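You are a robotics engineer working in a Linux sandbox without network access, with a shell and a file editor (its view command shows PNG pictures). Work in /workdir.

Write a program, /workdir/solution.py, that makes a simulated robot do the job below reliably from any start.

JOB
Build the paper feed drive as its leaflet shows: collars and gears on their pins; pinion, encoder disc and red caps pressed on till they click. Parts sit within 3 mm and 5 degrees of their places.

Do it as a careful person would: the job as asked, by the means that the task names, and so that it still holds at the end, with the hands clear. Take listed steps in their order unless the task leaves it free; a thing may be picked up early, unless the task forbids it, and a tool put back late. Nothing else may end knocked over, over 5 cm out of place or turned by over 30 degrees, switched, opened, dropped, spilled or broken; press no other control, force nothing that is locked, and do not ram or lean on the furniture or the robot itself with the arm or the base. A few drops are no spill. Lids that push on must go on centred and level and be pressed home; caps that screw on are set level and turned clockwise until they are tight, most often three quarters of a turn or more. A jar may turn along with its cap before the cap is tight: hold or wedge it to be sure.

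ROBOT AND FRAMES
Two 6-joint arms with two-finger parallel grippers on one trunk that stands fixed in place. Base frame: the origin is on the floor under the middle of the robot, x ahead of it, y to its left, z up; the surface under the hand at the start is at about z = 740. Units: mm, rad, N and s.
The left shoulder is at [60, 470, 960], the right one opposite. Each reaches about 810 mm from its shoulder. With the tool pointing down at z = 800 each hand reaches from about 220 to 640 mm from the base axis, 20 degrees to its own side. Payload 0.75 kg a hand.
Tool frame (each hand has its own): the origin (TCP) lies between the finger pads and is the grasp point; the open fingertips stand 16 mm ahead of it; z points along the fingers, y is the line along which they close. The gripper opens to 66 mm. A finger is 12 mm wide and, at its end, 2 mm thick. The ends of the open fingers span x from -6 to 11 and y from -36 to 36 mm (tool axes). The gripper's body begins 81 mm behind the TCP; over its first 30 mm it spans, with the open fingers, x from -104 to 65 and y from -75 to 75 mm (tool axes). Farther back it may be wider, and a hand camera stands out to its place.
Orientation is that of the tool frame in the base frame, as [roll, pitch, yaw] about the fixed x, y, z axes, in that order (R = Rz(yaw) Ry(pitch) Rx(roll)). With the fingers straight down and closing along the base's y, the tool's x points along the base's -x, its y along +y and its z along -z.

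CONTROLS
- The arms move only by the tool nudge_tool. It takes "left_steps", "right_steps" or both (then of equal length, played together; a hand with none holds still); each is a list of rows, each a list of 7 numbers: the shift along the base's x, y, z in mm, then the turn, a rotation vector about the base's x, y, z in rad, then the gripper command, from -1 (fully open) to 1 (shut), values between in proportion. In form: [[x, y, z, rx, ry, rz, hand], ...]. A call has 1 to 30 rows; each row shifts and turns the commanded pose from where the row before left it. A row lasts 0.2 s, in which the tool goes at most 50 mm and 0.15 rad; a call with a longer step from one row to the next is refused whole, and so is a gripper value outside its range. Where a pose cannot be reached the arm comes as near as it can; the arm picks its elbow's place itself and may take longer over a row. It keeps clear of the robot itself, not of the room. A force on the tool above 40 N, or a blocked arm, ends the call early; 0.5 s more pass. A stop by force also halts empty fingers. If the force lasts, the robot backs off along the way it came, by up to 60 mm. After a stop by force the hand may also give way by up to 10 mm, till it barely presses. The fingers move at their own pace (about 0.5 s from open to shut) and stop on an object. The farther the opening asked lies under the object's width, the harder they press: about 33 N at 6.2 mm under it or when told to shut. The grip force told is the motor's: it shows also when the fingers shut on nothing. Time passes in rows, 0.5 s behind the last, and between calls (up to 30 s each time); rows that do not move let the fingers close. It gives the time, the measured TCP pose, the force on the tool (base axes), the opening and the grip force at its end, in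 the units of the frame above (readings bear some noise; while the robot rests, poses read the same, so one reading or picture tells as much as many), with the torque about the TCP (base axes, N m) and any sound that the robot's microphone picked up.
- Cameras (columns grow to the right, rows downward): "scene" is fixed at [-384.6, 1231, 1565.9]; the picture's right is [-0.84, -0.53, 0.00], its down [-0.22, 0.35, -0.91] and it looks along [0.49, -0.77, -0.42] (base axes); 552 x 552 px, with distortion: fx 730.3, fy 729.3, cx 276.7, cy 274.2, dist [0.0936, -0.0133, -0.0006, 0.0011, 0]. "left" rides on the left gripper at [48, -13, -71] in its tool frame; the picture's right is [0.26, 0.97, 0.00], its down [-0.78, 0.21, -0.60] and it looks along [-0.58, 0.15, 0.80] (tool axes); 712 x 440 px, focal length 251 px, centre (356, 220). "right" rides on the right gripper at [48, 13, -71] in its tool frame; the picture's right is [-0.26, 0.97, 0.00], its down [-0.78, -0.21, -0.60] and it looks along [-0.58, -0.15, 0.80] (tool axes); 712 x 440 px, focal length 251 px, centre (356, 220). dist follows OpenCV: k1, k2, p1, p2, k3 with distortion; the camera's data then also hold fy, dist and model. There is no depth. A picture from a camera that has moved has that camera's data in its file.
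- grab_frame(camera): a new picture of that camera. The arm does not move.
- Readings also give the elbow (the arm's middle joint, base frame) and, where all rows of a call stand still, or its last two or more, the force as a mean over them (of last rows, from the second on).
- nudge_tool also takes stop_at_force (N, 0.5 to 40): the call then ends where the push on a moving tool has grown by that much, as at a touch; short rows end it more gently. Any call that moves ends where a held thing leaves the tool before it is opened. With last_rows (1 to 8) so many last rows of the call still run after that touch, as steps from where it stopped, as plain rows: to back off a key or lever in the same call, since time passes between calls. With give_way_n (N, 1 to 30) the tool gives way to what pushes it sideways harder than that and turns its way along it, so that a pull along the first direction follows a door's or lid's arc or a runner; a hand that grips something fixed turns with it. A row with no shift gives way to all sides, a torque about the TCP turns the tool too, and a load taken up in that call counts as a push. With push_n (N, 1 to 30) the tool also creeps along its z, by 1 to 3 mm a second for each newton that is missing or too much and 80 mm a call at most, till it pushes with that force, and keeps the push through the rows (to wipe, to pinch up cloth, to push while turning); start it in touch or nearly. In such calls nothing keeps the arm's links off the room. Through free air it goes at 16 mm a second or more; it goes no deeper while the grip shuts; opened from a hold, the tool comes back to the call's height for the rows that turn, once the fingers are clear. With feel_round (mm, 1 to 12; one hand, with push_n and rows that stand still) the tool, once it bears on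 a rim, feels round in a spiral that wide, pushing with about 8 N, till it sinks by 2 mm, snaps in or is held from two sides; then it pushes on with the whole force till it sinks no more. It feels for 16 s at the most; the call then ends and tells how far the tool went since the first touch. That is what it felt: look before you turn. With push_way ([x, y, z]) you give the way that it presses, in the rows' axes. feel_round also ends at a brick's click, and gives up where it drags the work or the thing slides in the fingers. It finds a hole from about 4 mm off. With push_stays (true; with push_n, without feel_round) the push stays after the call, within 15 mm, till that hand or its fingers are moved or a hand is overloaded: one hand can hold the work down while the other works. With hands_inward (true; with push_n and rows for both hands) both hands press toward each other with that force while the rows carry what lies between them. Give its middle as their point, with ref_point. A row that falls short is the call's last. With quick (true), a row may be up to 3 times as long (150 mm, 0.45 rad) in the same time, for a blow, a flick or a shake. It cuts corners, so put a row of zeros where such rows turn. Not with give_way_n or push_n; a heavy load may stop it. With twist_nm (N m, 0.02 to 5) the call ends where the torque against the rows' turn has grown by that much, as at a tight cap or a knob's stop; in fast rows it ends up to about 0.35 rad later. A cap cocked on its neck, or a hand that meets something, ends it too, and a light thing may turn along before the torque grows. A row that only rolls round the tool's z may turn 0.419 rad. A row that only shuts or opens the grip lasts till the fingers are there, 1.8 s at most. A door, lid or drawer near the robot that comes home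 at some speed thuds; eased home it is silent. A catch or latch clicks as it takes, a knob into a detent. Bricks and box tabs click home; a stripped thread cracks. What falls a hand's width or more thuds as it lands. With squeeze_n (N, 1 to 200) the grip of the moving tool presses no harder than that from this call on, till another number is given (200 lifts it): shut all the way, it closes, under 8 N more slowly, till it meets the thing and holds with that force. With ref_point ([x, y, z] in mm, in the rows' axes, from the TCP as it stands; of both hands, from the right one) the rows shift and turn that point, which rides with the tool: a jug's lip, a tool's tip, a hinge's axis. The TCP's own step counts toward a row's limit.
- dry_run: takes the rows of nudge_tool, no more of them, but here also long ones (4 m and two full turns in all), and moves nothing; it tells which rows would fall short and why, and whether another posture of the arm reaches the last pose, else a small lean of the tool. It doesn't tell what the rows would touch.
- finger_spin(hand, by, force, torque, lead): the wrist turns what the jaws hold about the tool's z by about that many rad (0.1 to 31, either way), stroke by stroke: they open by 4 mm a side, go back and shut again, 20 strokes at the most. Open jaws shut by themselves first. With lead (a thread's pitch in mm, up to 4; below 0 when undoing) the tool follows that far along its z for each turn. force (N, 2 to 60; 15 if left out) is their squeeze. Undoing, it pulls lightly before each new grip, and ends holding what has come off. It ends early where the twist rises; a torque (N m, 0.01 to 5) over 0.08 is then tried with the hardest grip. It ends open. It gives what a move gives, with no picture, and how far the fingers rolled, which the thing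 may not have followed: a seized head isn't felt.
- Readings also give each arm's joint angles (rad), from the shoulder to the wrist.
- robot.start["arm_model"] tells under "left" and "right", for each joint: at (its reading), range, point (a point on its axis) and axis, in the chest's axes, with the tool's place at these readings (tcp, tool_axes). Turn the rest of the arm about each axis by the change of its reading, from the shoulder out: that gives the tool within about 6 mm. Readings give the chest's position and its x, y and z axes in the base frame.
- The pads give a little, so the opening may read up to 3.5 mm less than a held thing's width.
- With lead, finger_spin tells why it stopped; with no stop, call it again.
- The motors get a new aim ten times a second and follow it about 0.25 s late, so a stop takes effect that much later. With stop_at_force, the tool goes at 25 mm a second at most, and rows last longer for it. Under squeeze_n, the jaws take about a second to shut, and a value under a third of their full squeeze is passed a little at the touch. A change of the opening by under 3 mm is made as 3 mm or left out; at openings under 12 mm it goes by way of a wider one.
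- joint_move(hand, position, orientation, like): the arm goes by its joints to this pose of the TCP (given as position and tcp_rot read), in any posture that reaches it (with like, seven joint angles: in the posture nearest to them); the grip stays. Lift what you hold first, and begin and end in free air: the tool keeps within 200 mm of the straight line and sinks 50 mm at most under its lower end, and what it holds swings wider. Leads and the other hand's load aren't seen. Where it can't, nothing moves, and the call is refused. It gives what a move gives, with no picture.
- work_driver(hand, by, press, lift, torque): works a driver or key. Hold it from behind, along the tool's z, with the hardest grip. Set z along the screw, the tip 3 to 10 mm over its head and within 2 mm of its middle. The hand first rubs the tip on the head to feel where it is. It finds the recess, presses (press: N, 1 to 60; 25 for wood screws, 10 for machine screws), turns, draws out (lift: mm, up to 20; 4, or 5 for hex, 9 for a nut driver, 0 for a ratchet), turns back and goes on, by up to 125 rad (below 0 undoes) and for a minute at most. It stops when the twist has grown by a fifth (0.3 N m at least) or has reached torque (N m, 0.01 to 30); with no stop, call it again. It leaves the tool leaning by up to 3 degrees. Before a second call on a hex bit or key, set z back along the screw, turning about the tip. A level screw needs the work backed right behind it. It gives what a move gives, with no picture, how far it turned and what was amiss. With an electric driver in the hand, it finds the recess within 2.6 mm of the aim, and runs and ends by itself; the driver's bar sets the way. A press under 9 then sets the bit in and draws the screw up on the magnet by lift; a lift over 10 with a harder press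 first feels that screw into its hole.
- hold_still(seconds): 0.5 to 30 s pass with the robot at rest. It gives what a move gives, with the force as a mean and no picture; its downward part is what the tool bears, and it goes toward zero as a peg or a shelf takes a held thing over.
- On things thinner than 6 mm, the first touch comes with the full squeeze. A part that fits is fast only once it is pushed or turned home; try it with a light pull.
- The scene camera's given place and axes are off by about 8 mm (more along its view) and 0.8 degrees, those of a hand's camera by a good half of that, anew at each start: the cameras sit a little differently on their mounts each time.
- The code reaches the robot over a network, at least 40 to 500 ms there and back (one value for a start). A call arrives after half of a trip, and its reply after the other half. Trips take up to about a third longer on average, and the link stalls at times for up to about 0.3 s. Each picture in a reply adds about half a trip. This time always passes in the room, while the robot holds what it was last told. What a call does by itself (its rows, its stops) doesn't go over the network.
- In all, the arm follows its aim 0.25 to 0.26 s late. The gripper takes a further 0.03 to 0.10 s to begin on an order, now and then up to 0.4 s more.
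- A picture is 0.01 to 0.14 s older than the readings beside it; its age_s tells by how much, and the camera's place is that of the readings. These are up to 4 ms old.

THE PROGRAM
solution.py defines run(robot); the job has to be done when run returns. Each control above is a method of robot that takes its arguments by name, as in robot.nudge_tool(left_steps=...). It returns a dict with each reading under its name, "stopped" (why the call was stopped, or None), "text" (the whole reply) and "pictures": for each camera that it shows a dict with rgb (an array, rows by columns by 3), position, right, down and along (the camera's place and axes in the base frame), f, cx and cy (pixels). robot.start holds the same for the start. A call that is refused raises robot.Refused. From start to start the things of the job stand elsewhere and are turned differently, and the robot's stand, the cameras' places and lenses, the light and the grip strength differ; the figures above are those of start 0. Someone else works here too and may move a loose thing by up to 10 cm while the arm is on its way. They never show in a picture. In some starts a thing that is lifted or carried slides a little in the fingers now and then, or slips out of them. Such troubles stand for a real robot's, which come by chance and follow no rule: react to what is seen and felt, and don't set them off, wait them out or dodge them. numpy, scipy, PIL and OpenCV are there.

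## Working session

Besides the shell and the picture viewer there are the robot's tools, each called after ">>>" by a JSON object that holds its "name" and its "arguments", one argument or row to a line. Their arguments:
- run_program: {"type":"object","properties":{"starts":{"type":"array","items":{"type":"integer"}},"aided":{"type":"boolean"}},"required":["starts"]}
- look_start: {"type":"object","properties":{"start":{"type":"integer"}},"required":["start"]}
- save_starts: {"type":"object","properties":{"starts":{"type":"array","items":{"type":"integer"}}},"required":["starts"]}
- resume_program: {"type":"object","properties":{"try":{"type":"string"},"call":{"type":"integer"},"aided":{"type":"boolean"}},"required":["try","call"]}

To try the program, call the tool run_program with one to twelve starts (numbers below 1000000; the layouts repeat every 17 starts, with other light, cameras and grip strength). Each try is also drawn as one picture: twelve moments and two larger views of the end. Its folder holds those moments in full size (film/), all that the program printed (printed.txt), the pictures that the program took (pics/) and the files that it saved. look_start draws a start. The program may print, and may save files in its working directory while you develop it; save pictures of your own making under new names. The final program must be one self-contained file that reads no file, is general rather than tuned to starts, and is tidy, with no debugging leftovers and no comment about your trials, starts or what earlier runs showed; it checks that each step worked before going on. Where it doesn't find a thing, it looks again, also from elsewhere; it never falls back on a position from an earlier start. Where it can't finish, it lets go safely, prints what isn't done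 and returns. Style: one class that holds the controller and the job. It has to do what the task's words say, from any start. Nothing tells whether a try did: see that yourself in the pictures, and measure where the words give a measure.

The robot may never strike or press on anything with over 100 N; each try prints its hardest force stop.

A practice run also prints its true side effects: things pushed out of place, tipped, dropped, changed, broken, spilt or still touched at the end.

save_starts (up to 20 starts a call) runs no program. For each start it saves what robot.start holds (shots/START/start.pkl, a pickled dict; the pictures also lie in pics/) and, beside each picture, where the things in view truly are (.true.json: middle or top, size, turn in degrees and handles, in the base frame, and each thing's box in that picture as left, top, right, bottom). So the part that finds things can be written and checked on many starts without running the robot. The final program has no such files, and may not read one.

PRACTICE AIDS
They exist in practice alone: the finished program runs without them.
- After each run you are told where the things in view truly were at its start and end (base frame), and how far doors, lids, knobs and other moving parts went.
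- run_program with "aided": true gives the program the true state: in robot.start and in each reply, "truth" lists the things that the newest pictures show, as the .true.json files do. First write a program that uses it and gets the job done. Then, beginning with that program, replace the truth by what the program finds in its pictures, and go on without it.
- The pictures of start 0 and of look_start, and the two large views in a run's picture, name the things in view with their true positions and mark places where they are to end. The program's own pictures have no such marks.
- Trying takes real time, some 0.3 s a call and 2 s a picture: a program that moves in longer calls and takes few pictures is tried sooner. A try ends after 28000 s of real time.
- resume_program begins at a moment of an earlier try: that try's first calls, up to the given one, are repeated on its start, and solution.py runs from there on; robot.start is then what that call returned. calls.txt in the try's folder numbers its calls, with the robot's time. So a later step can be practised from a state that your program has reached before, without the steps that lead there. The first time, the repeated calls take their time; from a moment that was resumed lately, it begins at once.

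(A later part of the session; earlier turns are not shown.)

```bash
cd /workdir && cat core.py
```

```text
from functools import lru_cache
from types import SimpleNamespace as Record

import cv2
import numpy as np
from scipy.spatial import ConvexHull
from scipy.spatial.transform import Rotation

UP = np.array([0.0, 0.0, 1.0])
SIDE = {"left": 1, "right": -1}


# ---------------------------------------------------------------- geometry

def unit(v):
    return v / np.maximum(np.linalg.norm(v, axis=-1, keepdims=True), 1e-9)


def turn(vector):
    return Rotation.from_rotvec(vector).as_matrix()


def turn_vector(matrix):
    return Rotation.from_matrix(matrix).as_rotvec()


def frame(axes=None, origin=(0, 0, 0)):
    T = np.eye(4)
    if axes is not None:
        T[:3, :3] = axes
    T[:3, 3] = origin
    return T


def inv(T):
    return frame(T[:3, :3].T, -T[:3, :3].T @ T[:3, 3])


def carry(T, points):
    return np.asarray(points) @ T[:3, :3].T + T[:3, 3]


def shifted(step, pivot):
    """The motion that turns by step[3:] about the pivot and then shifts by step[:3]."""
    R = turn(step[3:])
    return frame(R, pivot - R @ pivot + step[:3])


def step_of(T, pivot):
    return np.r_[carry(T, pivot) - pivot, turn_vector(T[:3, :3])]


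# ---------------------------------------------------------------- outlines
# An outline is an array with one row for each sample: the point, the tangent, the way out of the
# body, and the change of colour that is expected on the way out (zeros: any change).

ANY, BRIGHTER, BLUER = (0, 0, 0), (1, 0, 0), (0, 1, 0)


def samples(points, tangents, outward, change, toothed=False):
    columns = [np.broadcast_to(np.asarray(a, float), points.shape) for a in (points, tangents, outward, change)]
    return np.hstack(columns + [np.full((len(points), 1), float(toothed))])


def line(start, end, outward, count, change=ANY):
    start, end = np.asarray(start, float), np.asarray(end, float)
    along = (np.arange(count)[:, None] + 0.5) / count
    return samples(start + along * (end - start), unit(end - start), outward, change)


def circle(centre, radius, count, change=ANY, toothed=False):
    angle = np.arange(count) * 2 * np.pi / count
    out = np.c_[np.cos(angle), np.sin(angle), 0 * angle]
    return samples(np.asarray(centre) + radius * out, np.cross(UP, out), out, change, toothed)


def flanks(cylinder, eye, count, change=ANY):
    """The two straight edges of an upright cylinder (x, y, radius, foot, top) as the eye sees it."""
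    x, y, radius, foot, top = cylinder
    distance = np.hypot(eye[0] - x, eye[1] - y)
    spread = np.arccos(min(radius / max(distance, 1e-6), 1.0))
    edges = []
    for angle in np.arctan2(eye[1] - y, eye[0] - x) + np.array([-spread, spread]):
        out = np.array([np.cos(angle), np.sin(angle), 0.0])
        edges.append(line([x, y, foot] + radius * out, [x, y, top] + radius * out, out, count, change))
    return np.vstack(edges)


def hidden(points, eye, cylinders):
    """Which of the points lie behind upright cylinders (x, y, radius, foot, top)."""
    if not len(cylinders):
        return np.zeros(len(points), bool)
    x, y, radius, foot, top = np.asarray(cylinders, float).T
    ray = (eye - points)[:, None, :]
    dx, dy = points[:, :1] - x, points[:, 1:2] - y
    flat = ray[..., 0] ** 2 + ray[..., 1] ** 2 + 1e-9
    nearest = -(dx * ray[..., 0] + dy * ray[..., 1]) / flat
    inside = nearest ** 2 - (dx ** 2 + dy ** 2 - radius ** 2) / flat
    half = np.sqrt(np.maximum(inside, 0))
    ends = (np.array([foot, top])[:, None] - points[:, 2:]) / (ray[..., 2] + 1e-9)
    enter = np.maximum(np.maximum(nearest - half, ends.min(axis=0)), 0)
    leave = np.minimum(nearest + half, ends.max(axis=0))
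    return ((inside > 0) & (leave > enter + 1e-4)).any(axis=1)


# ---------------------------------------------------------------- pictures

def make_view(picture):
    rgb = picture["rgb"].astype(np.float32)
    return Record(rgb=rgb, soft=cv2.GaussianBlur(rgb, (0, 0), 0.6), f=picture["f"],
                  centre=np.array([picture["cx"], picture["cy"]]) - 0.5,
                  free=np.ones(rgb.shape[:2], np.uint8), pose=None)


def pixels(view, points):
    """Where points, given in the camera's frame, fall in the picture."""
    return view.f * points[..., :2] / np.maximum(points[..., 2:], 1.0) + view.centre


def read(image, uv):
    uv = np.asarray(uv, np.float32)
    flat = uv.reshape(-1, uv.shape[-2], 2)
    values = cv2.remap(image, flat[..., 0], flat[..., 1], cv2.INTER_LINEAR, borderMode=cv2.BORDER_REPLICATE)
    return values.reshape(uv.shape[:-1] + image.shape[2:])


def in_sight(view, uv, border=3):
    size = np.array(view.free.shape[::-1])
    cell = np.clip(np.rint(uv).astype(int), 0, size - 1)
    return ((uv > border) & (uv < size - 1 - border)).all(axis=-1) & (view.free[cell[..., 1], cell[..., 0]] > 0)


def tone(rgb):
    """Brightness, blueness and greenness, on scales that do not depend on the exposure."""
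    r, g, b = np.moveaxis(np.log(rgb + 12.0), -1, 0)
    return np.stack([(r + g + b) / 3, b - r, g - (r + b) / 2], axis=-1)


def edge_profiles(view, outline, pose, pivot, reach):
    """Scans the picture across each sample of an outline that has this pose in the camera's frame."""
    points = carry(pose, outline[:, :3])
    uv = pixels(view, points)
    tangent = pixels(view, points + 0.1 * outline[:, 3:6] @ pose[:3, :3].T) - uv
    keep = in_sight(view, uv) & (points[:, 2] > 20) & (np.linalg.norm(tangent, axis=1) * points[:, 2] > 2.5)
    if keep.sum() < 4:
        return None
    outline, points, uv, tangent = outline[keep], points[keep], uv[keep], tangent[keep]
    normal = unit(tangent)[:, ::-1] * [1, -1]
    out = pixels(view, points + 0.1 * outline[:, 6:9] @ pose[:3, :3].T) - uv
    normal *= np.where((out * normal).sum(axis=1) < 0, -1, 1)[:, None]
    slope = np.c_[normal, -(normal * points[:, :2]).sum(axis=1) / points[:, 2]] * view.f / points[:, 2:]
    slope = slope @ pose[:3, :3]
    offsets = np.arange(-reach - 1.5, reach + 1.51, 0.5)
    scan = uv[:, None] + offsets[:, None] * normal[:, None]
    toothed = outline[:, 12] > 0
    tangent = np.where(toothed[:, None], 10.5 * tangent, 1.2 * unit(tangent))
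    colour = sum(read(view.soft, scan + k * tangent[:, None]) for k in (-1, 0, 1)) / 3
    if toothed.any():
        across = 7.5 * out[toothed, None]
        colour[toothed] = sum(read(view.soft, scan[toothed] + k * tangent[toothed, None] + j * across)
                              for k in (-1, 0, 1) for j in (-1, 0, 1)) / 9
    steepness = np.linalg.norm(colour[:, 4:-2] - colour[:, 2:-4], axis=2)
    shade = tone(colour)
    change = (shade[:, 6:] - shade[:, :-6]) * [1, 1.5, 1.5]
    wanted = outline[:, None, 9:12]
    contrast = np.where(wanted.any(axis=2), np.maximum((change * wanted).sum(axis=2), 0),
                        np.linalg.norm(change, axis=2))
    strength = contrast ** 2 / (contrast ** 2 + np.where(toothed, 0.08, 0.15)[:, None] ** 2) * in_sight(view, scan[:, 3:-3], 0)
    return Record(offsets=offsets[3:-3], steepness=steepness, strength=strength, uv=uv, normal=normal,
                  index=np.flatnonzero(keep), slope=np.c_[slope, np.cross(outline[:, :3] - pivot, slope)])


def nearest_edges(scan, reach):
    """The offset in pixels and the weight of the likeliest edge on each scan line."""
    s, rows = scan.steepness, np.arange(len(scan.uv))
    peak = (s[:, 1:-1] >= s[:, :-2]) & (s[:, 1:-1] > s[:, 2:])
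    merit = peak * scan.strength[:, 1:-1] * np.sqrt(s[:, 1:-1]) * np.exp(-(scan.offsets[1:-1] / reach) ** 2)
    best = merit.argmax(axis=1) + 1
    before, at, after = s[rows, best - 1], s[rows, best], s[rows, best + 1]
    fraction = np.clip((after - before) / np.maximum(2 * (2 * at - before - after), 1e-6), -0.5, 0.5)
    return scan.offsets[best] + 0.5 * fraction, scan.strength[rows, best] * (merit.max(axis=1) > 0)


def search_step(scan, doubt, random):
    """The step, within the given covariance, that lays most samples on edges; by sampling ever closer."""
    mean, root, firmness = np.zeros(6), np.linalg.cholesky(doubt), np.linalg.inv(doubt)
    rows = np.arange(len(scan.uv))
    for blur in (6.0, 4.0, 3.0, 2.0, 1.5, 1.0):
        strength = cv2.GaussianBlur(scan.strength.astype(np.float32), (0, 1), blur)
        steps = mean + random.standard_normal((1500, 6)) @ root.T
        cell = np.rint((steps @ scan.slope.T - scan.offsets[0]) * 2).astype(int)
        score = strength[rows, np.clip(cell, 0, len(scan.offsets) - 1)].mean(axis=1)
        score -= 0.002 * ((steps @ firmness) * steps).sum(axis=1)
        best = steps[np.argsort(-score)[:40]]
        mean = best[:10].mean(axis=0)
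        root = np.linalg.cholesky(np.cov(best.T) * 1.3 + 0.001 * doubt)
    return best[0]


def align(view, shape, pose, pivot, doubt, search=0, start=None, noise=1.0):
    """Fits a rigid shape to the picture's edges.

    shape(eye) gives its outline; pose is where it is expected in the camera's frame, and doubt the
    covariance of its shift and turn from there, in its own axes and about the pivot.
    """
    if np.ndim(doubt) == 1:
        doubt = np.diag(np.square(doubt))
    pivot, firmness = np.asarray(pivot, float), np.linalg.inv(doubt)
    fit = Record(pose=pose if start is None else start, support=0.0, count=0, information=np.zeros((6, 6)))
    if search:
        scan = edge_profiles(view, shape(inv(fit.pose)[:3, 3]), fit.pose, pivot, search)
        if scan is not None:
            fit.pose = fit.pose @ shifted(search_step(scan, doubt, np.random.default_rng(0)), pivot)
    for reach in (4.0, 3.0, 2.0, 2.0):
        scan = edge_profiles(view, shape(inv(fit.pose)[:3, 3]), fit.pose, pivot, reach + 1)
        if scan is None:
            return Record(pose=pose, support=0.0, count=0, information=np.zeros((6, 6)))
        offset, strength = nearest_edges(scan, reach)
        moved, step = step_of(inv(pose) @ fit.pose, pivot), np.zeros(6)
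        for scale in np.linspace(reach, reach / 4, 5):
            weight = strength / (1 + ((offset - scan.slope @ step) / scale) ** 2) ** 2 / noise ** 2
            fit.information = scan.slope.T @ (weight[:, None] * scan.slope)
            step = np.linalg.solve(fit.information + firmness, scan.slope.T @ (weight * offset) - firmness @ moved)
        fit.pose = fit.pose @ shifted(step, pivot)
        fit.agree = strength * (np.abs(offset - scan.slope @ step) < 1.0)
        fit.support, fit.count, fit.scan, fit.offset = float(fit.agree.mean()), len(offset), scan, offset
    return fit


# ---------------------------------------------------------------- the hand

def camera_mount(hand):
    """The nominal place of a hand's camera in its tool frame."""
    side = SIDE[hand]
    along = unit(np.array([-0.5765, 0.1525 * side, 0.8027]))
    right = np.array([0.2563 * side, 0.9666, 0.0])
    right = unit(right - along * (right @ along))
    return frame(np.c_[right, np.cross(along, right), along], [48, -13 * side, -71.5])


def finger_outline(opening):
    edges = []
    for side in (-1, 1):
        mirror, half = np.array([1, side, 1]), np.array([0, opening / 2, 0])
        for start, end, out, count in (((9.0, 0, 12.9), (1.0, 0, 12.9), (0, -1, 0), 10),
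                                       ((-0.5, 0.2, 10.8), (-20.2, 5.65, -43.7), (0, -1, 0), 26),
                                       ((10.1, 3.4, 11.2), (17.3, 17.6, -23.0), (1, 0, 0.3), 21)):
            edges.append(line((start + half) * mirror, (end + half) * mirror, out * mirror, count, BRIGHTER))
    return np.vstack(edges)


FINGER_HULLS = (
    [(9.8, 0, 13), (0.2, 0, 13), (9.8, 2.7, 13), (0.2, 2.7, 13), (20.5, 24, -38), (24.6, 3.5, -45.5),
     (-26, 7.3, -60), (-20, 26, -40)],
    [(20.5, 24, -38), (25, 3.5, -45.5), (24, 25, -44), (27, 3.5, -51), (27, 25, -51), (26, 3.5, -58),
     (26, 25, -58), (-26, 7.3, -60), (-26, 26, -60), (5, 7.3, -76), (5, 26, -76)])
FINGER_ROOT = [(20.5, 24, -38), (25, 3.5, -45.5), (24, 25, -41), (27, 3.5, -51), (28, 26, -50), (26, 3.5, -58),
               (26, 29, -58), (-26, 7.3, -60), (-26, 30, -60), (5, 7.3, -76), (5, 36, -76), (19, 30, -44),
               (20, 36, -52), (15, 40, -60)]


def mask_fingers(view, mount, opening, margin=3):
    for side in (-1, 1):
        for hull in (FINGER_HULLS[0], FINGER_ROOT):
            corners = (np.array(hull) + [0, opening / 2, 0]) * [1, side, 1]
            uv = cv2.convexHull(np.rint(pixels(view, carry(inv(mount), corners))).astype(np.int32))
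            cv2.fillConvexPoly(view.free, uv, 0)
            cv2.polylines(view.free, [uv], True, 0, 2 * margin)


def behind_fingers(points, eye, opening):
    """Which points, given like the eye in the tool frame, the fingers hide from it."""
    blocked = np.zeros(len(points), bool)
    for finger in hand_solids(round(opening + 1.5))[:2]:
        planes = finger.equations
        start, rate = points @ planes[:, :3].T + planes[:, 3] - 0.4, (eye - points) @ planes[:, :3].T + 1e-9
        blocked |= (np.where(rate < 0, -start / rate, 0).max(axis=1, initial=0)
                    < np.where(rate > 0, -start / rate, 1).min(axis=1, initial=1))
    return blocked


def box(xs, ys, zs):
    return np.array([(x, y, z) for x in xs for y in ys for z in zs], float)


@lru_cache(maxsize=64)
def hand_solids(opening):
    """The fingers, the gripper's body and its bracket as convex hulls in the tool frame."""
    finger = np.vstack(FINGER_HULLS) + [0, opening / 2, 0]
    return [ConvexHull(corners) for corners in (finger, finger * [1, -1, 1], box((-32, 65), (-70, 70), (-130, -78)),
                                                box((-106, -32), (-26, 26), (-128, -93)))]


# ---------------------------------------------------------------- the arm

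UPPER_ARM, FOREARM, HAND_LENGTH = np.array([60.0, 0.0, 300.0]), 300.0, 199.7
WRIST_TO_TOOL = np.array([[0.0, 0.0, 1.0], [0.0, 1.0, 0.0], [-1.0, 0.0, 0.0]])
LOWEST_JOINTS = np.array([-2.0, -1.5, 0.45, -2.0, 0.2, -3.0])
HIGHEST_JOINTS = np.array([2.0, 1.19, 2.75, 2.0, 2.1, 3.0])
EASY_MARGINS = np.array([0.3, 0.12, 0.35, 0.6, 0.35, 0.1])
STIFFNESS = np.array([43.0, 265.0, 227.0, 78.0, 37.0, 10.4]) * 1000
SLACK = np.array([2.4, 4.8, 6.8, 2.4, 3.1, 2.8]) / 1000
CREEP = np.array([1.0, 1.5, 2.0, 2.5, 3.0, 3.0]) / 1000
JITTER = np.array([0.6, 0.6, 0.6, 0.0023, 0.0023, 0.0023])


def about(axis, angle):
    c, s, i, j = np.cos(angle), np.sin(angle), (axis + 1) % 3, (axis + 2) % 3
    R = np.eye(3)
    R[i, i], R[i, j], R[j, i], R[j, j] = c, -s, s, c
    return R


def shoulder(hand):
    return np.array([60.0, 470.0 * SIDE[hand], 960.0])


def forward(hand, q):
    """The tool's pose at these joint angles, and how it shifts and turns with each of them."""
    side, root = SIDE[hand], shoulder(hand)
    waist = about(2, -side * q[0])
    elbow = root + waist @ about(1, q[1]) @ UPPER_ARM
    forearm = waist @ about(1, q[1] + q[2] - np.pi / 2)
    wrist = elbow + FOREARM * forearm[:, 0]
    bent = forearm @ about(0, -side * q[3]) @ about(1, q[4])
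    tip = wrist + HAND_LENGTH * bent[:, 0]
    axes = np.array([-side * UP, waist[:, 1], waist[:, 1], -side * forearm[:, 0], bent[:, 1], -side * bent[:, 0]])
    levers = tip - np.array([root, root, elbow, wrist, wrist, wrist])
    return frame(bent @ about(0, -side * q[5]) @ WRIST_TO_TOOL, tip), np.vstack([np.cross(axes, levers).T, axes.T])


def inverse(hand, pose):
    """The joint angles, elbow up, that give this tool pose; the arm is straight if it is too far."""
    side, upper = SIDE[hand], np.linalg.norm(UPPER_ARM)
    wrist = pose[:3, 3] - HAND_LENGTH * pose[:3, 2] - shoulder(hand)
    bend = np.arccos(np.clip((wrist @ wrist - upper ** 2 - FOREARM ** 2) / (2 * upper * FOREARM), -1, 1))
    rise = (np.arctan2(wrist[2], np.hypot(wrist[0], wrist[1]))
            + np.arctan2(FOREARM * np.sin(bend), upper + FOREARM * np.cos(bend)))
    crank, heading = np.arctan2(UPPER_ARM[0], UPPER_ARM[2]), np.arctan2(wrist[1], wrist[0])
    M = (about(2, heading) @ about(1, bend - rise)).T @ pose[:3, :3] @ WRIST_TO_TOOL.T
    return np.array([-side * heading, np.pi / 2 - rise - crank, bend + crank, -side * np.arctan2(M[1, 0], -M[2, 0]),
                     np.arccos(np.clip(M[0, 0], -1, 1)), -side * np.arctan2(M[0, 1], M[0, 2])])


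def tool_axes(heading, lean):
    """Fingers down and leaning toward the heading, with the camera on top and the jaws level."""
    return about(2, heading) @ about(1, -lean) @ np.diag([1.0, -1.0, -1.0])


def sag_and_slack(hand, q):
    """How far each joint's aim has to lie off for the arm's weight, and how far for its friction."""
    pose, slope = forward(hand, q)
    weight = 0.65 * (slope[2] + np.cross(slope[3:].T, pose[:3, :3] @ [-19, 0, -98])[:, 2])
    weight[1] -= 1.34 * (about(1, q[1]) @ UPPER_ARM)[0]
    weight[1:3] -= 0.51 * FOREARM * np.sin(q[1] + q[2])
    sag = 9.81 * weight / STIFFNESS
    return sag * [0, 0.7, 0.45, 0.8, 0.5, 0], SLACK + np.abs(sag) * [0, 0.35, 0, 0, 0, 0]


def strain(q):
    """Zero for a comfortable posture, one at the limit of a joint, and rising beyond."""
    room = np.minimum(q - LOWEST_JOINTS, HIGHEST_JOINTS - q)
    return float((np.maximum(1 - room / EASY_MARGINS, 0) ** 2).max())
```

```bash
cd /workdir && cat parts.py
```

```text
from core import *

# ---------------------------------------------------------------- the kit
# The board frame has its origin on the mat under the middle of the plate, x away from the robot.

MAT_LEVEL, TABLE_TOP, RIM_TOP, PLATE_TOP = 746.0, -6.0, 4.0, 9.7
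PLATE_HALF, MAT, RIM_WIDTH = (54.2, 124.4), (-165.1, 79.8, -316.0, 297.0), 3.5
WORK_AREA, STAND_FRONT, STAND_TOP = (-178, 130, -430, 430), 200.0, 835.0
PIN_RADIUS, BORE_RADIUS, MOTOR_RADIUS = 2.9, 3.2, 12.4
PINS = {"cream": (-7.24, 84.64, 44.5), "black": (5.52, 49.33, 35.5), "white": (-12.75, 17.72, 26.5),
        "motor": (0.07, -10.05, 26.5), "orange": (-11.14, -34.03, 26.5), "grey": (3.11, -58.74, 35.5),
        "green": (-9.36, -93.07, 44.5)}
# A part is a stack of tiers (radius, top, toothed); a bored one is open at both ends, the others only below.
# The fingertips take it at the height "grip"; "shade" is the brightness of a plain part beside the mat's.
KINDS = {
    "cream gear": Record(tiers=[(28, 8, True), (9, 18, False)], grip=8.3, bored=True, colour="yellow"),
    "green gear": Record(tiers=[(24, 8, True), (9, 18, False)], grip=8.3, bored=True, colour="green"),
    "black gear": Record(tiers=[(26, 8, True), (9, 18, True)], grip=8.3, bored=True, colour="plain", shade=-0.5),
    "white gear": Record(tiers=[(22, 8, True), (10, 18, True)], grip=8.3, bored=True, colour="plain", shade=0.75),
    "grey gear": Record(tiers=[(20, 8, True), (12, 18, True)], grip=8.3, bored=True, colour="plain", shade=0.13),
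    "orange gear": Record(tiers=[(18, 8, True), (8, 18, True)], grip=8.3, bored=True, colour="orange"),
    "motor pinion": Record(tiers=[(8, 18, True)], grip=7.0, bored=True, colour="purple"),
    "tall collar": Record(tiers=[(7.1, 18, False)], grip=7.0, bored=True, colour="yellow"),
    "short collar": Record(tiers=[(7.1, 9, False)], grip=3.0, bored=True, colour="yellow"),
    "retaining cap": Record(tiers=[(6.25, 12, False)], grip=4.2, bored=False, colour="red"),
    "encoder disc": Record(tiers=[(16.1, 2, False), (6.8, 14, False)], grip=5.0, bored=False, colour="plain", shade=0.65),
}
HUES = {"green": (45, 110), "yellow": (135, 175), "orange": (171, 198), "red": (196, 235), "purple": (255, 322)}
PRESS_FITS = ("motor pinion", "retaining cap", "encoder disc")
# The leaflet's steps: the part, its pin, and how high over the plate it sits.
LEAFLET = [("motor pinion", "motor", 0), ("orange gear", "orange", 0), ("white gear", "white", 0),
           ("short collar", "black", 0), ("short collar", "grey", 0),
           ("tall collar", "green", 0), ("tall collar", "cream", 0),
           ("grey gear", "grey", 9), ("black gear", "black", 9), ("green gear", "green", 18), ("cream gear", "cream", 18),
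           ("retaining cap", "orange", 19), ("retaining cap", "white", 19), ("retaining cap", "black", 28),
           ("retaining cap", "grey", 28), ("retaining cap", "green", 37), ("retaining cap", "cream", 37),
           ("encoder disc", "motor", 18)]


def facing(outline, eye):
    return (unit(eye - outline[:, :3]) * outline[:, 6:9]).sum(axis=1)


def cylinders_of(kind, place, shrink=0.0):
    feet = [0] + [tier[1] for tier in KINDS[kind].tiers]
    return [(place[0], place[1], radius - shrink, place[2] + foot, place[2] + top - shrink)
            for (radius, top, _), foot in zip(KINDS[kind].tiers, feet)]


def height_of(kind):
    return KINDS[kind].tiers[-1][1]


def part_outline(kind, eye, place=np.zeros(3)):
    spec, edges = KINDS[kind], []
    for (x, y, radius, foot, top), (_, _, toothed) in zip(cylinders_of(kind, place), spec.tiers):
        for z, in_front in ((top, eye[2] > top), (foot, eye[2] < foot)):
            rim = circle([x, y, z], radius - 0.1 * toothed, int(16 + 2 * radius), ANY, toothed)
            turned = facing(rim, eye)
            edges.append(rim[turned < (0.03 if toothed else 2)] if in_front else rim[turned > 0.11])
        if top - foot > 4 and turned.max() > (0.85 if toothed else 0.2):
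            edges.append(flanks((x, y, radius + 0.6 * toothed, foot, top), eye, 5))
    edges = np.vstack(edges)
    edges = edges[~hidden(edges[:, :3], eye, cylinders_of(kind, place + UP * 0.2, 0.5))]
    near, far = place + UP * height_of(kind), place
    if eye[2] < far[2]:
        near, far = far, near
    elif eye[2] < near[2] or not spec.bored:
        return edges
    mouth = circle(far, BORE_RADIUS, 24)
    through = mouth[:, :3] + (eye - mouth[:, :3]) * (near[2] - far[2]) / (eye[2] - far[2])
    return np.vstack([edges, circle(near, BORE_RADIUS, 32),
                      mouth[np.linalg.norm(through - near, axis=1) < (BORE_RADIUS - 1) * spec.bored]])


def board_outline(eye, fitted, blockers=()):
    (hx, hy), z, (x0, x1, y0, y1), edges = PLATE_HALF, PLATE_TOP, MAT, []
    for s in (-1, 1):
        edges += [line([s * hx, a, z], [s * hx, b, z], [s, 0, 0], 30, BLUER) for a, b in ((22 - hy, -16), (16, hy - 22))]
        edges += [line([a, s * hy, z], [b, s * hy, z], [0, s, 0], 8, BLUER) for a, b in ((22 - hx, -14), (14, hx - 22))]
    plate = np.vstack(edges)
    rim = np.vstack([line([x0, y0, 0], [x0, y1, 0], [1, 0, 0], 100, BLUER), line([x1, y0, 0], [x1, y1, 0], [-1, 0, 0], 100, BLUER),
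                     line([x0, y0, 0], [x1, y0, 0], [0, 1, 0], 50, BLUER), line([x0, y1, 0], [x1, y1, 0], [0, -1, 0], 50, BLUER)])
    rim[facing(rim, eye) < 0, 2] = RIM_TOP
    edges = [plate[facing(plate, eye) < 0], rim, circle([*PINS["motor"][:2], z], MOTOR_RADIUS, 30, BRIGHTER)]
    solids = list(blockers)
    for x, y, height in PINS.values():
        top, foot = circle([x, y, z + height - 0.7], PIN_RADIUS, 14), circle([x, y, z], PIN_RADIUS, 14)
        edges += [flanks((x, y, PIN_RADIUS, z + 1, z + height - 1.5), eye, 10), top[facing(top, eye) < 0.25],
                  foot[facing(foot, eye) > 0.15]]
        solids.append((x, y, PIN_RADIUS - 0.2, z, z + height - 0.9))
    for part in fitted:
        edges.append(part_outline(part.kind, eye, part.pose[:3, 3]))
        solids += cylinders_of(part.kind, part.pose[:3, 3], 0.3)
    edges = np.vstack(edges)
    return edges[~hidden(edges[:, :3], eye, solids)]


def within(points, x0, x1, y0, y1, margin=0.0):
    x, y = points[..., 0], points[..., 1]
    return (x > x0 - margin) & (x < x1 + margin) & (y > y0 - margin) & (y < y1 + margin)


def on_plate(points, margin=0.0):
    return within(points, -PLATE_HALF[0], PLATE_HALF[0], -PLATE_HALF[1], PLATE_HALF[1], margin)


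def border(x0, x1, y0, y1, z):
    corners = np.array([(x0, y0, z), (x1, y0, z), (x1, y1, z), (x0, y1, z)])
    return np.vstack([np.linspace(a, b, int(np.linalg.norm(b - a) / 3)) for a, b in zip(corners, np.roll(corners, 1, 0))])


def ground_grid(x0, x1, y0, y1, spacing, z=0.0):
    x, y = np.meshgrid(np.arange(x0, x1 + 1e-6, spacing), np.arange(y0, y1 + 1e-6, spacing), indexing="ij")
    return np.stack([x, y, np.full(x.shape, z)], axis=-1)


@lru_cache(maxsize=1)
def furniture():
    """Points on all that is fixed: rim, plate, pins and the leaflet behind them."""
    (hx, hy), (x0, x1, y0, y1), w = PLATE_HALF, MAT, RIM_WIDTH
    leaflet = ground_grid(0, 230, -165, 165, 15)[..., ::-1].reshape(-1, 3)
    leaflet[:, 0] = x1 + 8 + 0.2 * leaflet[:, 2]
    return np.vstack([border(*MAT, RIM_TOP), border(x0 - w, x1 + w, y0 - w, y1 + w, RIM_TOP), leaflet,
                      border(-hx - 6, hx + 6, -hy - 6, hy + 6, PLATE_TOP),
                      *(circle([x, y, PLATE_TOP + z], PIN_RADIUS, 8)[:, :3]
                        for x, y, height in PINS.values() for z in np.arange(height + 1, 0, -7))])


def find_mat(view, camera):
    """The rough pose of the board in the base frame: where a blue mat with a grey plate fits the picture best."""
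    spacing, (x0, x1, y0, y1) = 4.0, MAT
    ground = ground_grid(STAND_FRONT, 900, -800, 800, spacing, MAT_LEVEL)
    seen = carry(inv(camera), ground)
    uv = pixels(view, seen)
    shade = tone(read(cv2.GaussianBlur(view.rgb, (0, 0), 2), uv))
    valid = in_sight(view, uv) & (seen[..., 2] > 50)
    bright = valid & (shade[..., 0] >= np.median(shade[valid][:, 0]))
    blue = np.clip((shade[..., 1] - np.percentile(shade[bright][:, 1], 30) - 0.25) / 0.1, -1, 1)
    evidence = (blue * valid * np.where(blue < 0, 0.5, 1)).astype(np.float32)
    patch, best = ground_grid(-240, 240, -400, 400, spacing), (0.0, None)
    for yaw in np.arange(-0.36, 0.37, 0.03):
        points = patch @ about(2, yaw)
        template = 2.0 * (within(points, *MAT) & ~on_plate(points)) - within(points, x0 + 20, x1, y0, y1, 30)
        score = cv2.filter2D(evidence, -1, template.astype(np.float32), borderType=cv2.BORDER_CONSTANT)
        if score.max() > best[0]:
            best = score.max(), frame(about(2, yaw), ground[np.unravel_index(score.argmax(), score.shape)])
    return best[1]


# ---------------------------------------------------------------- finding parts

def floor_at(point):
    return PLATE_TOP if on_plate(point) else 0.0 if within(point, *MAT) else TABLE_TOP


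def middle_of(part):
    return carry(part.pose, UP * height_of(part.kind) / 2)


def upright(part):
    return part.pose[2, 2] > 0.95


@lru_cache(maxsize=None)
def skins(kind, margin=0.0):
    """For each tier of a part, points on rings round it."""
    return [np.vstack([circle(UP * z, radius + margin, 24)[:, :3] for z in np.linspace(foot - margin, top + margin, 3)])
            for _, _, radius, foot, top in cylinders_of(kind, np.zeros(3))]


def cover(view, solids):
    """The pixels that convex solids, each given by its points in the board frame, take up in the picture."""
    mask = np.zeros_like(view.free)
    for solid in solids:
        points = carry(view.pose, solid)
        if points[:, 2].max() > 20:
            points[:, 2] = np.maximum(points[:, 2], 20)
            cv2.fillConvexPoly(mask, cv2.convexHull(np.rint(pixels(view, points) * 8).astype(np.int32)), 1, 8, 3)
    return mask > 0


def silhouette(view, part, margin=0.0):
    return cover(view, [carry(part.pose, skin) for skin in skins(part.kind, margin)])


def ground_under(view, uv, z):
    """Where the rays through these pixels meet a level of the board frame."""
    camera = inv(view.pose)
    rays = np.concatenate([(uv - view.centre) / view.f, np.ones(uv.shape[:-1] + (1,))], axis=-1) @ camera[:3, :3].T
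    return camera[:3, 3] + rays * (z - camera[2, 3]) / np.minimum(rays[..., 2:], -0.05)


def sort_colours(view, white):
    """Notes, for each colour of the kit, the pixels that have it and the pixels where it would stand out."""
    shade = tone(view.soft) - white
    depth, hue = np.hypot(shade[..., 1], shade[..., 2]), np.degrees(np.arctan2(shade[..., 2], shade[..., 1])) % 360
    (hx, hy), (x0, x1, y0, y1), free = PLATE_HALF, MAT, view.free > 0
    ground = ground_under(view, np.moveaxis(np.indices(free.shape)[::-1], 0, -1), 0.0)
    fixed = [box((-hx - 8, hx + 8), (-hy - 8, hy + 8), (0, PLATE_TOP))]
    fixed += [box((x - 4, x + 4), (y - 4, y + 4), (0, PLATE_TOP + height + 1)) for x, y, height in PINS.values()]
    view.shade = shade[..., 0]
    on_mat = free & within(ground, *MAT, -3) & ~cover(view, fixed)
    view.colours = {name: ((depth > 0.17) & (hue > low) & (hue < high), free) for name, (low, high) in HUES.items()}
    glare = (view.soft[..., :2].min(axis=-1) > 243) & ~view.colours["yellow"][0]
    view.colours["yellow"] = (view.colours["yellow"][0] | glare, free & (on_mat | ~glare))
    view.colours["plain"] = (depth < 0.18, on_mat)


def mat_tone(view):
    """The colour of the mat in this picture, or None if too little of it shows."""
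    points = ground_grid(*MAT, 6).reshape(-1, 3)
    points = carry(view.pose, points[~on_plate(points, 10)])
    uv = pixels(view, points)
    uv = uv[in_sight(view, uv) & (points[:, 2] > 30)]
    if len(uv) < 100:
        return None
    shade = tone(read(view.soft, uv))
    return np.median(shade[shade[:, 1] > np.percentile(shade[:, 1], 85) - 0.15], axis=0)


def match(view, part, blocked=False):
    """How much of a part's place is in sight, how much of that and of the space round it has its colour."""
    has, tells = view.colours[KINDS[part.kind].colour]
    tells, whole = tells & ~np.asarray(blocked), silhouette(view, part)
    inside, around = whole & tells, silhouette(view, part, 3.5) & ~silhouette(view, part, 1.2) & tells
    points = carry(view.pose @ part.pose, np.vstack(skins(part.kind)))
    framed = (points[:, 2] > 30) & (np.abs(pixels(view, points) - view.centre) < view.centre).all(axis=1)
    shade = 0.0
    if hasattr(KINDS[part.kind], "shade") and inside.any() and around.any():
        shade = np.percentile(view.shade[inside], 70) - np.percentile(view.shade[around], 70) - KINDS[part.kind].shade
    return Record(seen=framed.mean() * inside.sum() / (whole.sum() + 1), fill=(inside & has).sum() / (inside.sum() + 1),
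                  spill=(around & has).sum() / (around.sum() + 1), off_shade=np.clip(abs(shade) - 0.25, 0, 0.6))


def fit_part(view, kind, pose, reach=3.0):
    """Fits a part that rests near this pose to the picture; it may shift, and turn if it lies on its side."""
    pivot, axes = UP * height_of(kind) / 2, np.kron(np.eye(2), pose[:3, :3])
    doubt = axes.T @ np.diag(np.array([reach, reach, 0.2, 1e-3, 1e-3, 1e-3 if abs(pose[2, 2]) > 0.95 else 0.3]) ** 2) @ axes
    span, readings = view.f * 2.5 * reach / carry(view.pose @ pose, pivot)[2], []
    for search in (0, int(np.clip(span, 6, 25))):
        fit = align(view, lambda eye: part_outline(kind, eye), view.pose @ pose, pivot, doubt, search)
        part = Record(kind=kind, pose=inv(view.pose) @ fit.pose, fit=fit, sure=False)
        if readings and np.abs(part.pose - readings[0].pose).max() < 0.3:
            break
        part.match = match(view, part)
        part.score = (fit.support + part.match.fill - 1.5 * part.match.spill - 0.4 * part.match.off_shade) / 2
        readings.append(part)
    return max(readings, key=lambda part: part.score)


def resting_poses(kind, ground):
    """The ways in which a part may rest with its middle on a ray; ground(z) is the ray's point at a level."""
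    radius, half = KINDS[kind].tiers[0][0], height_of(kind) / 2
    floor = floor_at(ground(half))
    if len(KINDS[kind].tiers) > 1:
        return [frame(None, ground(floor + 6) - UP * 6)]
    lying = [about(2, yaw) @ about(1, np.pi / 2) for yaw in np.arange(4) * np.pi / 4]
    return [frame(None, ground(floor + half) - UP * half)] + [
        frame(axes, ground(floor + radius - 0.3) - axes[:, 2] * half) for axes in lying]


def new_parts(view, explained):
    """The parts that show in the picture outside the explained pixels; "sure" unless another reading fits as well."""
    eye, found = inv(view.pose)[:3, 3], []
    for colour, (has, tells) in view.colours.items():
        blobs = cv2.morphologyEx((has & tells & ~explained).astype(np.uint8), cv2.MORPH_OPEN, np.ones((3, 3), np.uint8))
        _, _, boxes, centres = cv2.connectedComponentsWithStats(blobs)
        for area, centre in zip(boxes[1:, 4], centres[1:]):
            spot, fits = ground_under(view, centre, 6.0), []
            if area < 40 or unit(eye - spot)[2] < 0.6 or not within(spot, *WORK_AREA) or within(spot, MAT[1], 999, -170, 170):
                continue
            for kind in (kind for kind in KINDS if KINDS[kind].colour == colour):
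                for pose in resting_poses(kind, lambda z: ground_under(view, centre, z)):
                    if 0.45 < area / (silhouette(view, Record(kind=kind, pose=pose)).sum() + 1) < 1.6:
                        fits.append(fit_part(view, kind, pose))
                        fits[-1].score += 0.03 * upright(fits[-1])
            best = max(fits, key=lambda part: part.score, default=None)
            if best is not None and best.score > 0.66 and best.match.seen > 0.7:
                best.rival = max((p.score for p in fits if (p.kind, upright(p)) != (best.kind, upright(best))), default=0)
                best.sure = best.score > max(0.72, best.rival + 0.07) and best.match.seen > 0.88
                found.append(best)
    return found


def fit_held(view, load, mount, opening, doubt):
    """Fits a part that sits between the fingers to the picture."""
    def shape(eye):
        edges = part_outline(load.kind, eye)
        return edges[~behind_fingers(carry(load.pose, edges[:, :3]), mount[:3, 3], opening)]
    whole = Record(**{**vars(view), "free": np.ones_like(view.free)})
    return align(whole, shape, inv(mount) @ load.pose, UP * (KINDS[load.kind].grip + 4), [*doubt, 1e-4], search=10, noise=1.5)


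def height_on_pin(view, part, pin, others):
    """How high over its seat a part shows on its pin, or None if it does not show there."""
    place = part.pose[:3, 3]
    solids = [solid for other in others for solid in cylinders_of(other.kind, other.pose[:3, 3] - place, 0.3)]
    if KINDS[part.kind].bored:
        solids.append((0, 0, PIN_RADIUS + 0.5, height_of(part.kind) - 1, PLATE_TOP + PINS[pin][2] - place[2]))

    def shape(eye):
        edges = part_outline(part.kind, eye)
        return edges[~hidden(edges[:, :3], eye, solids)]
    pin_length = PLATE_TOP + PINS[pin][2] - place[2]
    for height in np.arange(0, pin_length, 7):
        fit = align(view, shape, view.pose @ frame(None, place + UP * height), np.zeros(3), [.3, .3, 4, .003, .003, 1e-4], 10)
        pose = inv(view.pose) @ fit.pose
        coloured = KINDS[part.kind].colour == "plain" or match(view, Record(kind=part.kind, pose=pose)).fill > 0.5
        if fit.count > 25 and fit.support > (0.42 if height else 0.35) and coloured and pose[2, 3] > place[2] - 5.5:
            return pose[2, 3] - place[2]
    return None
```

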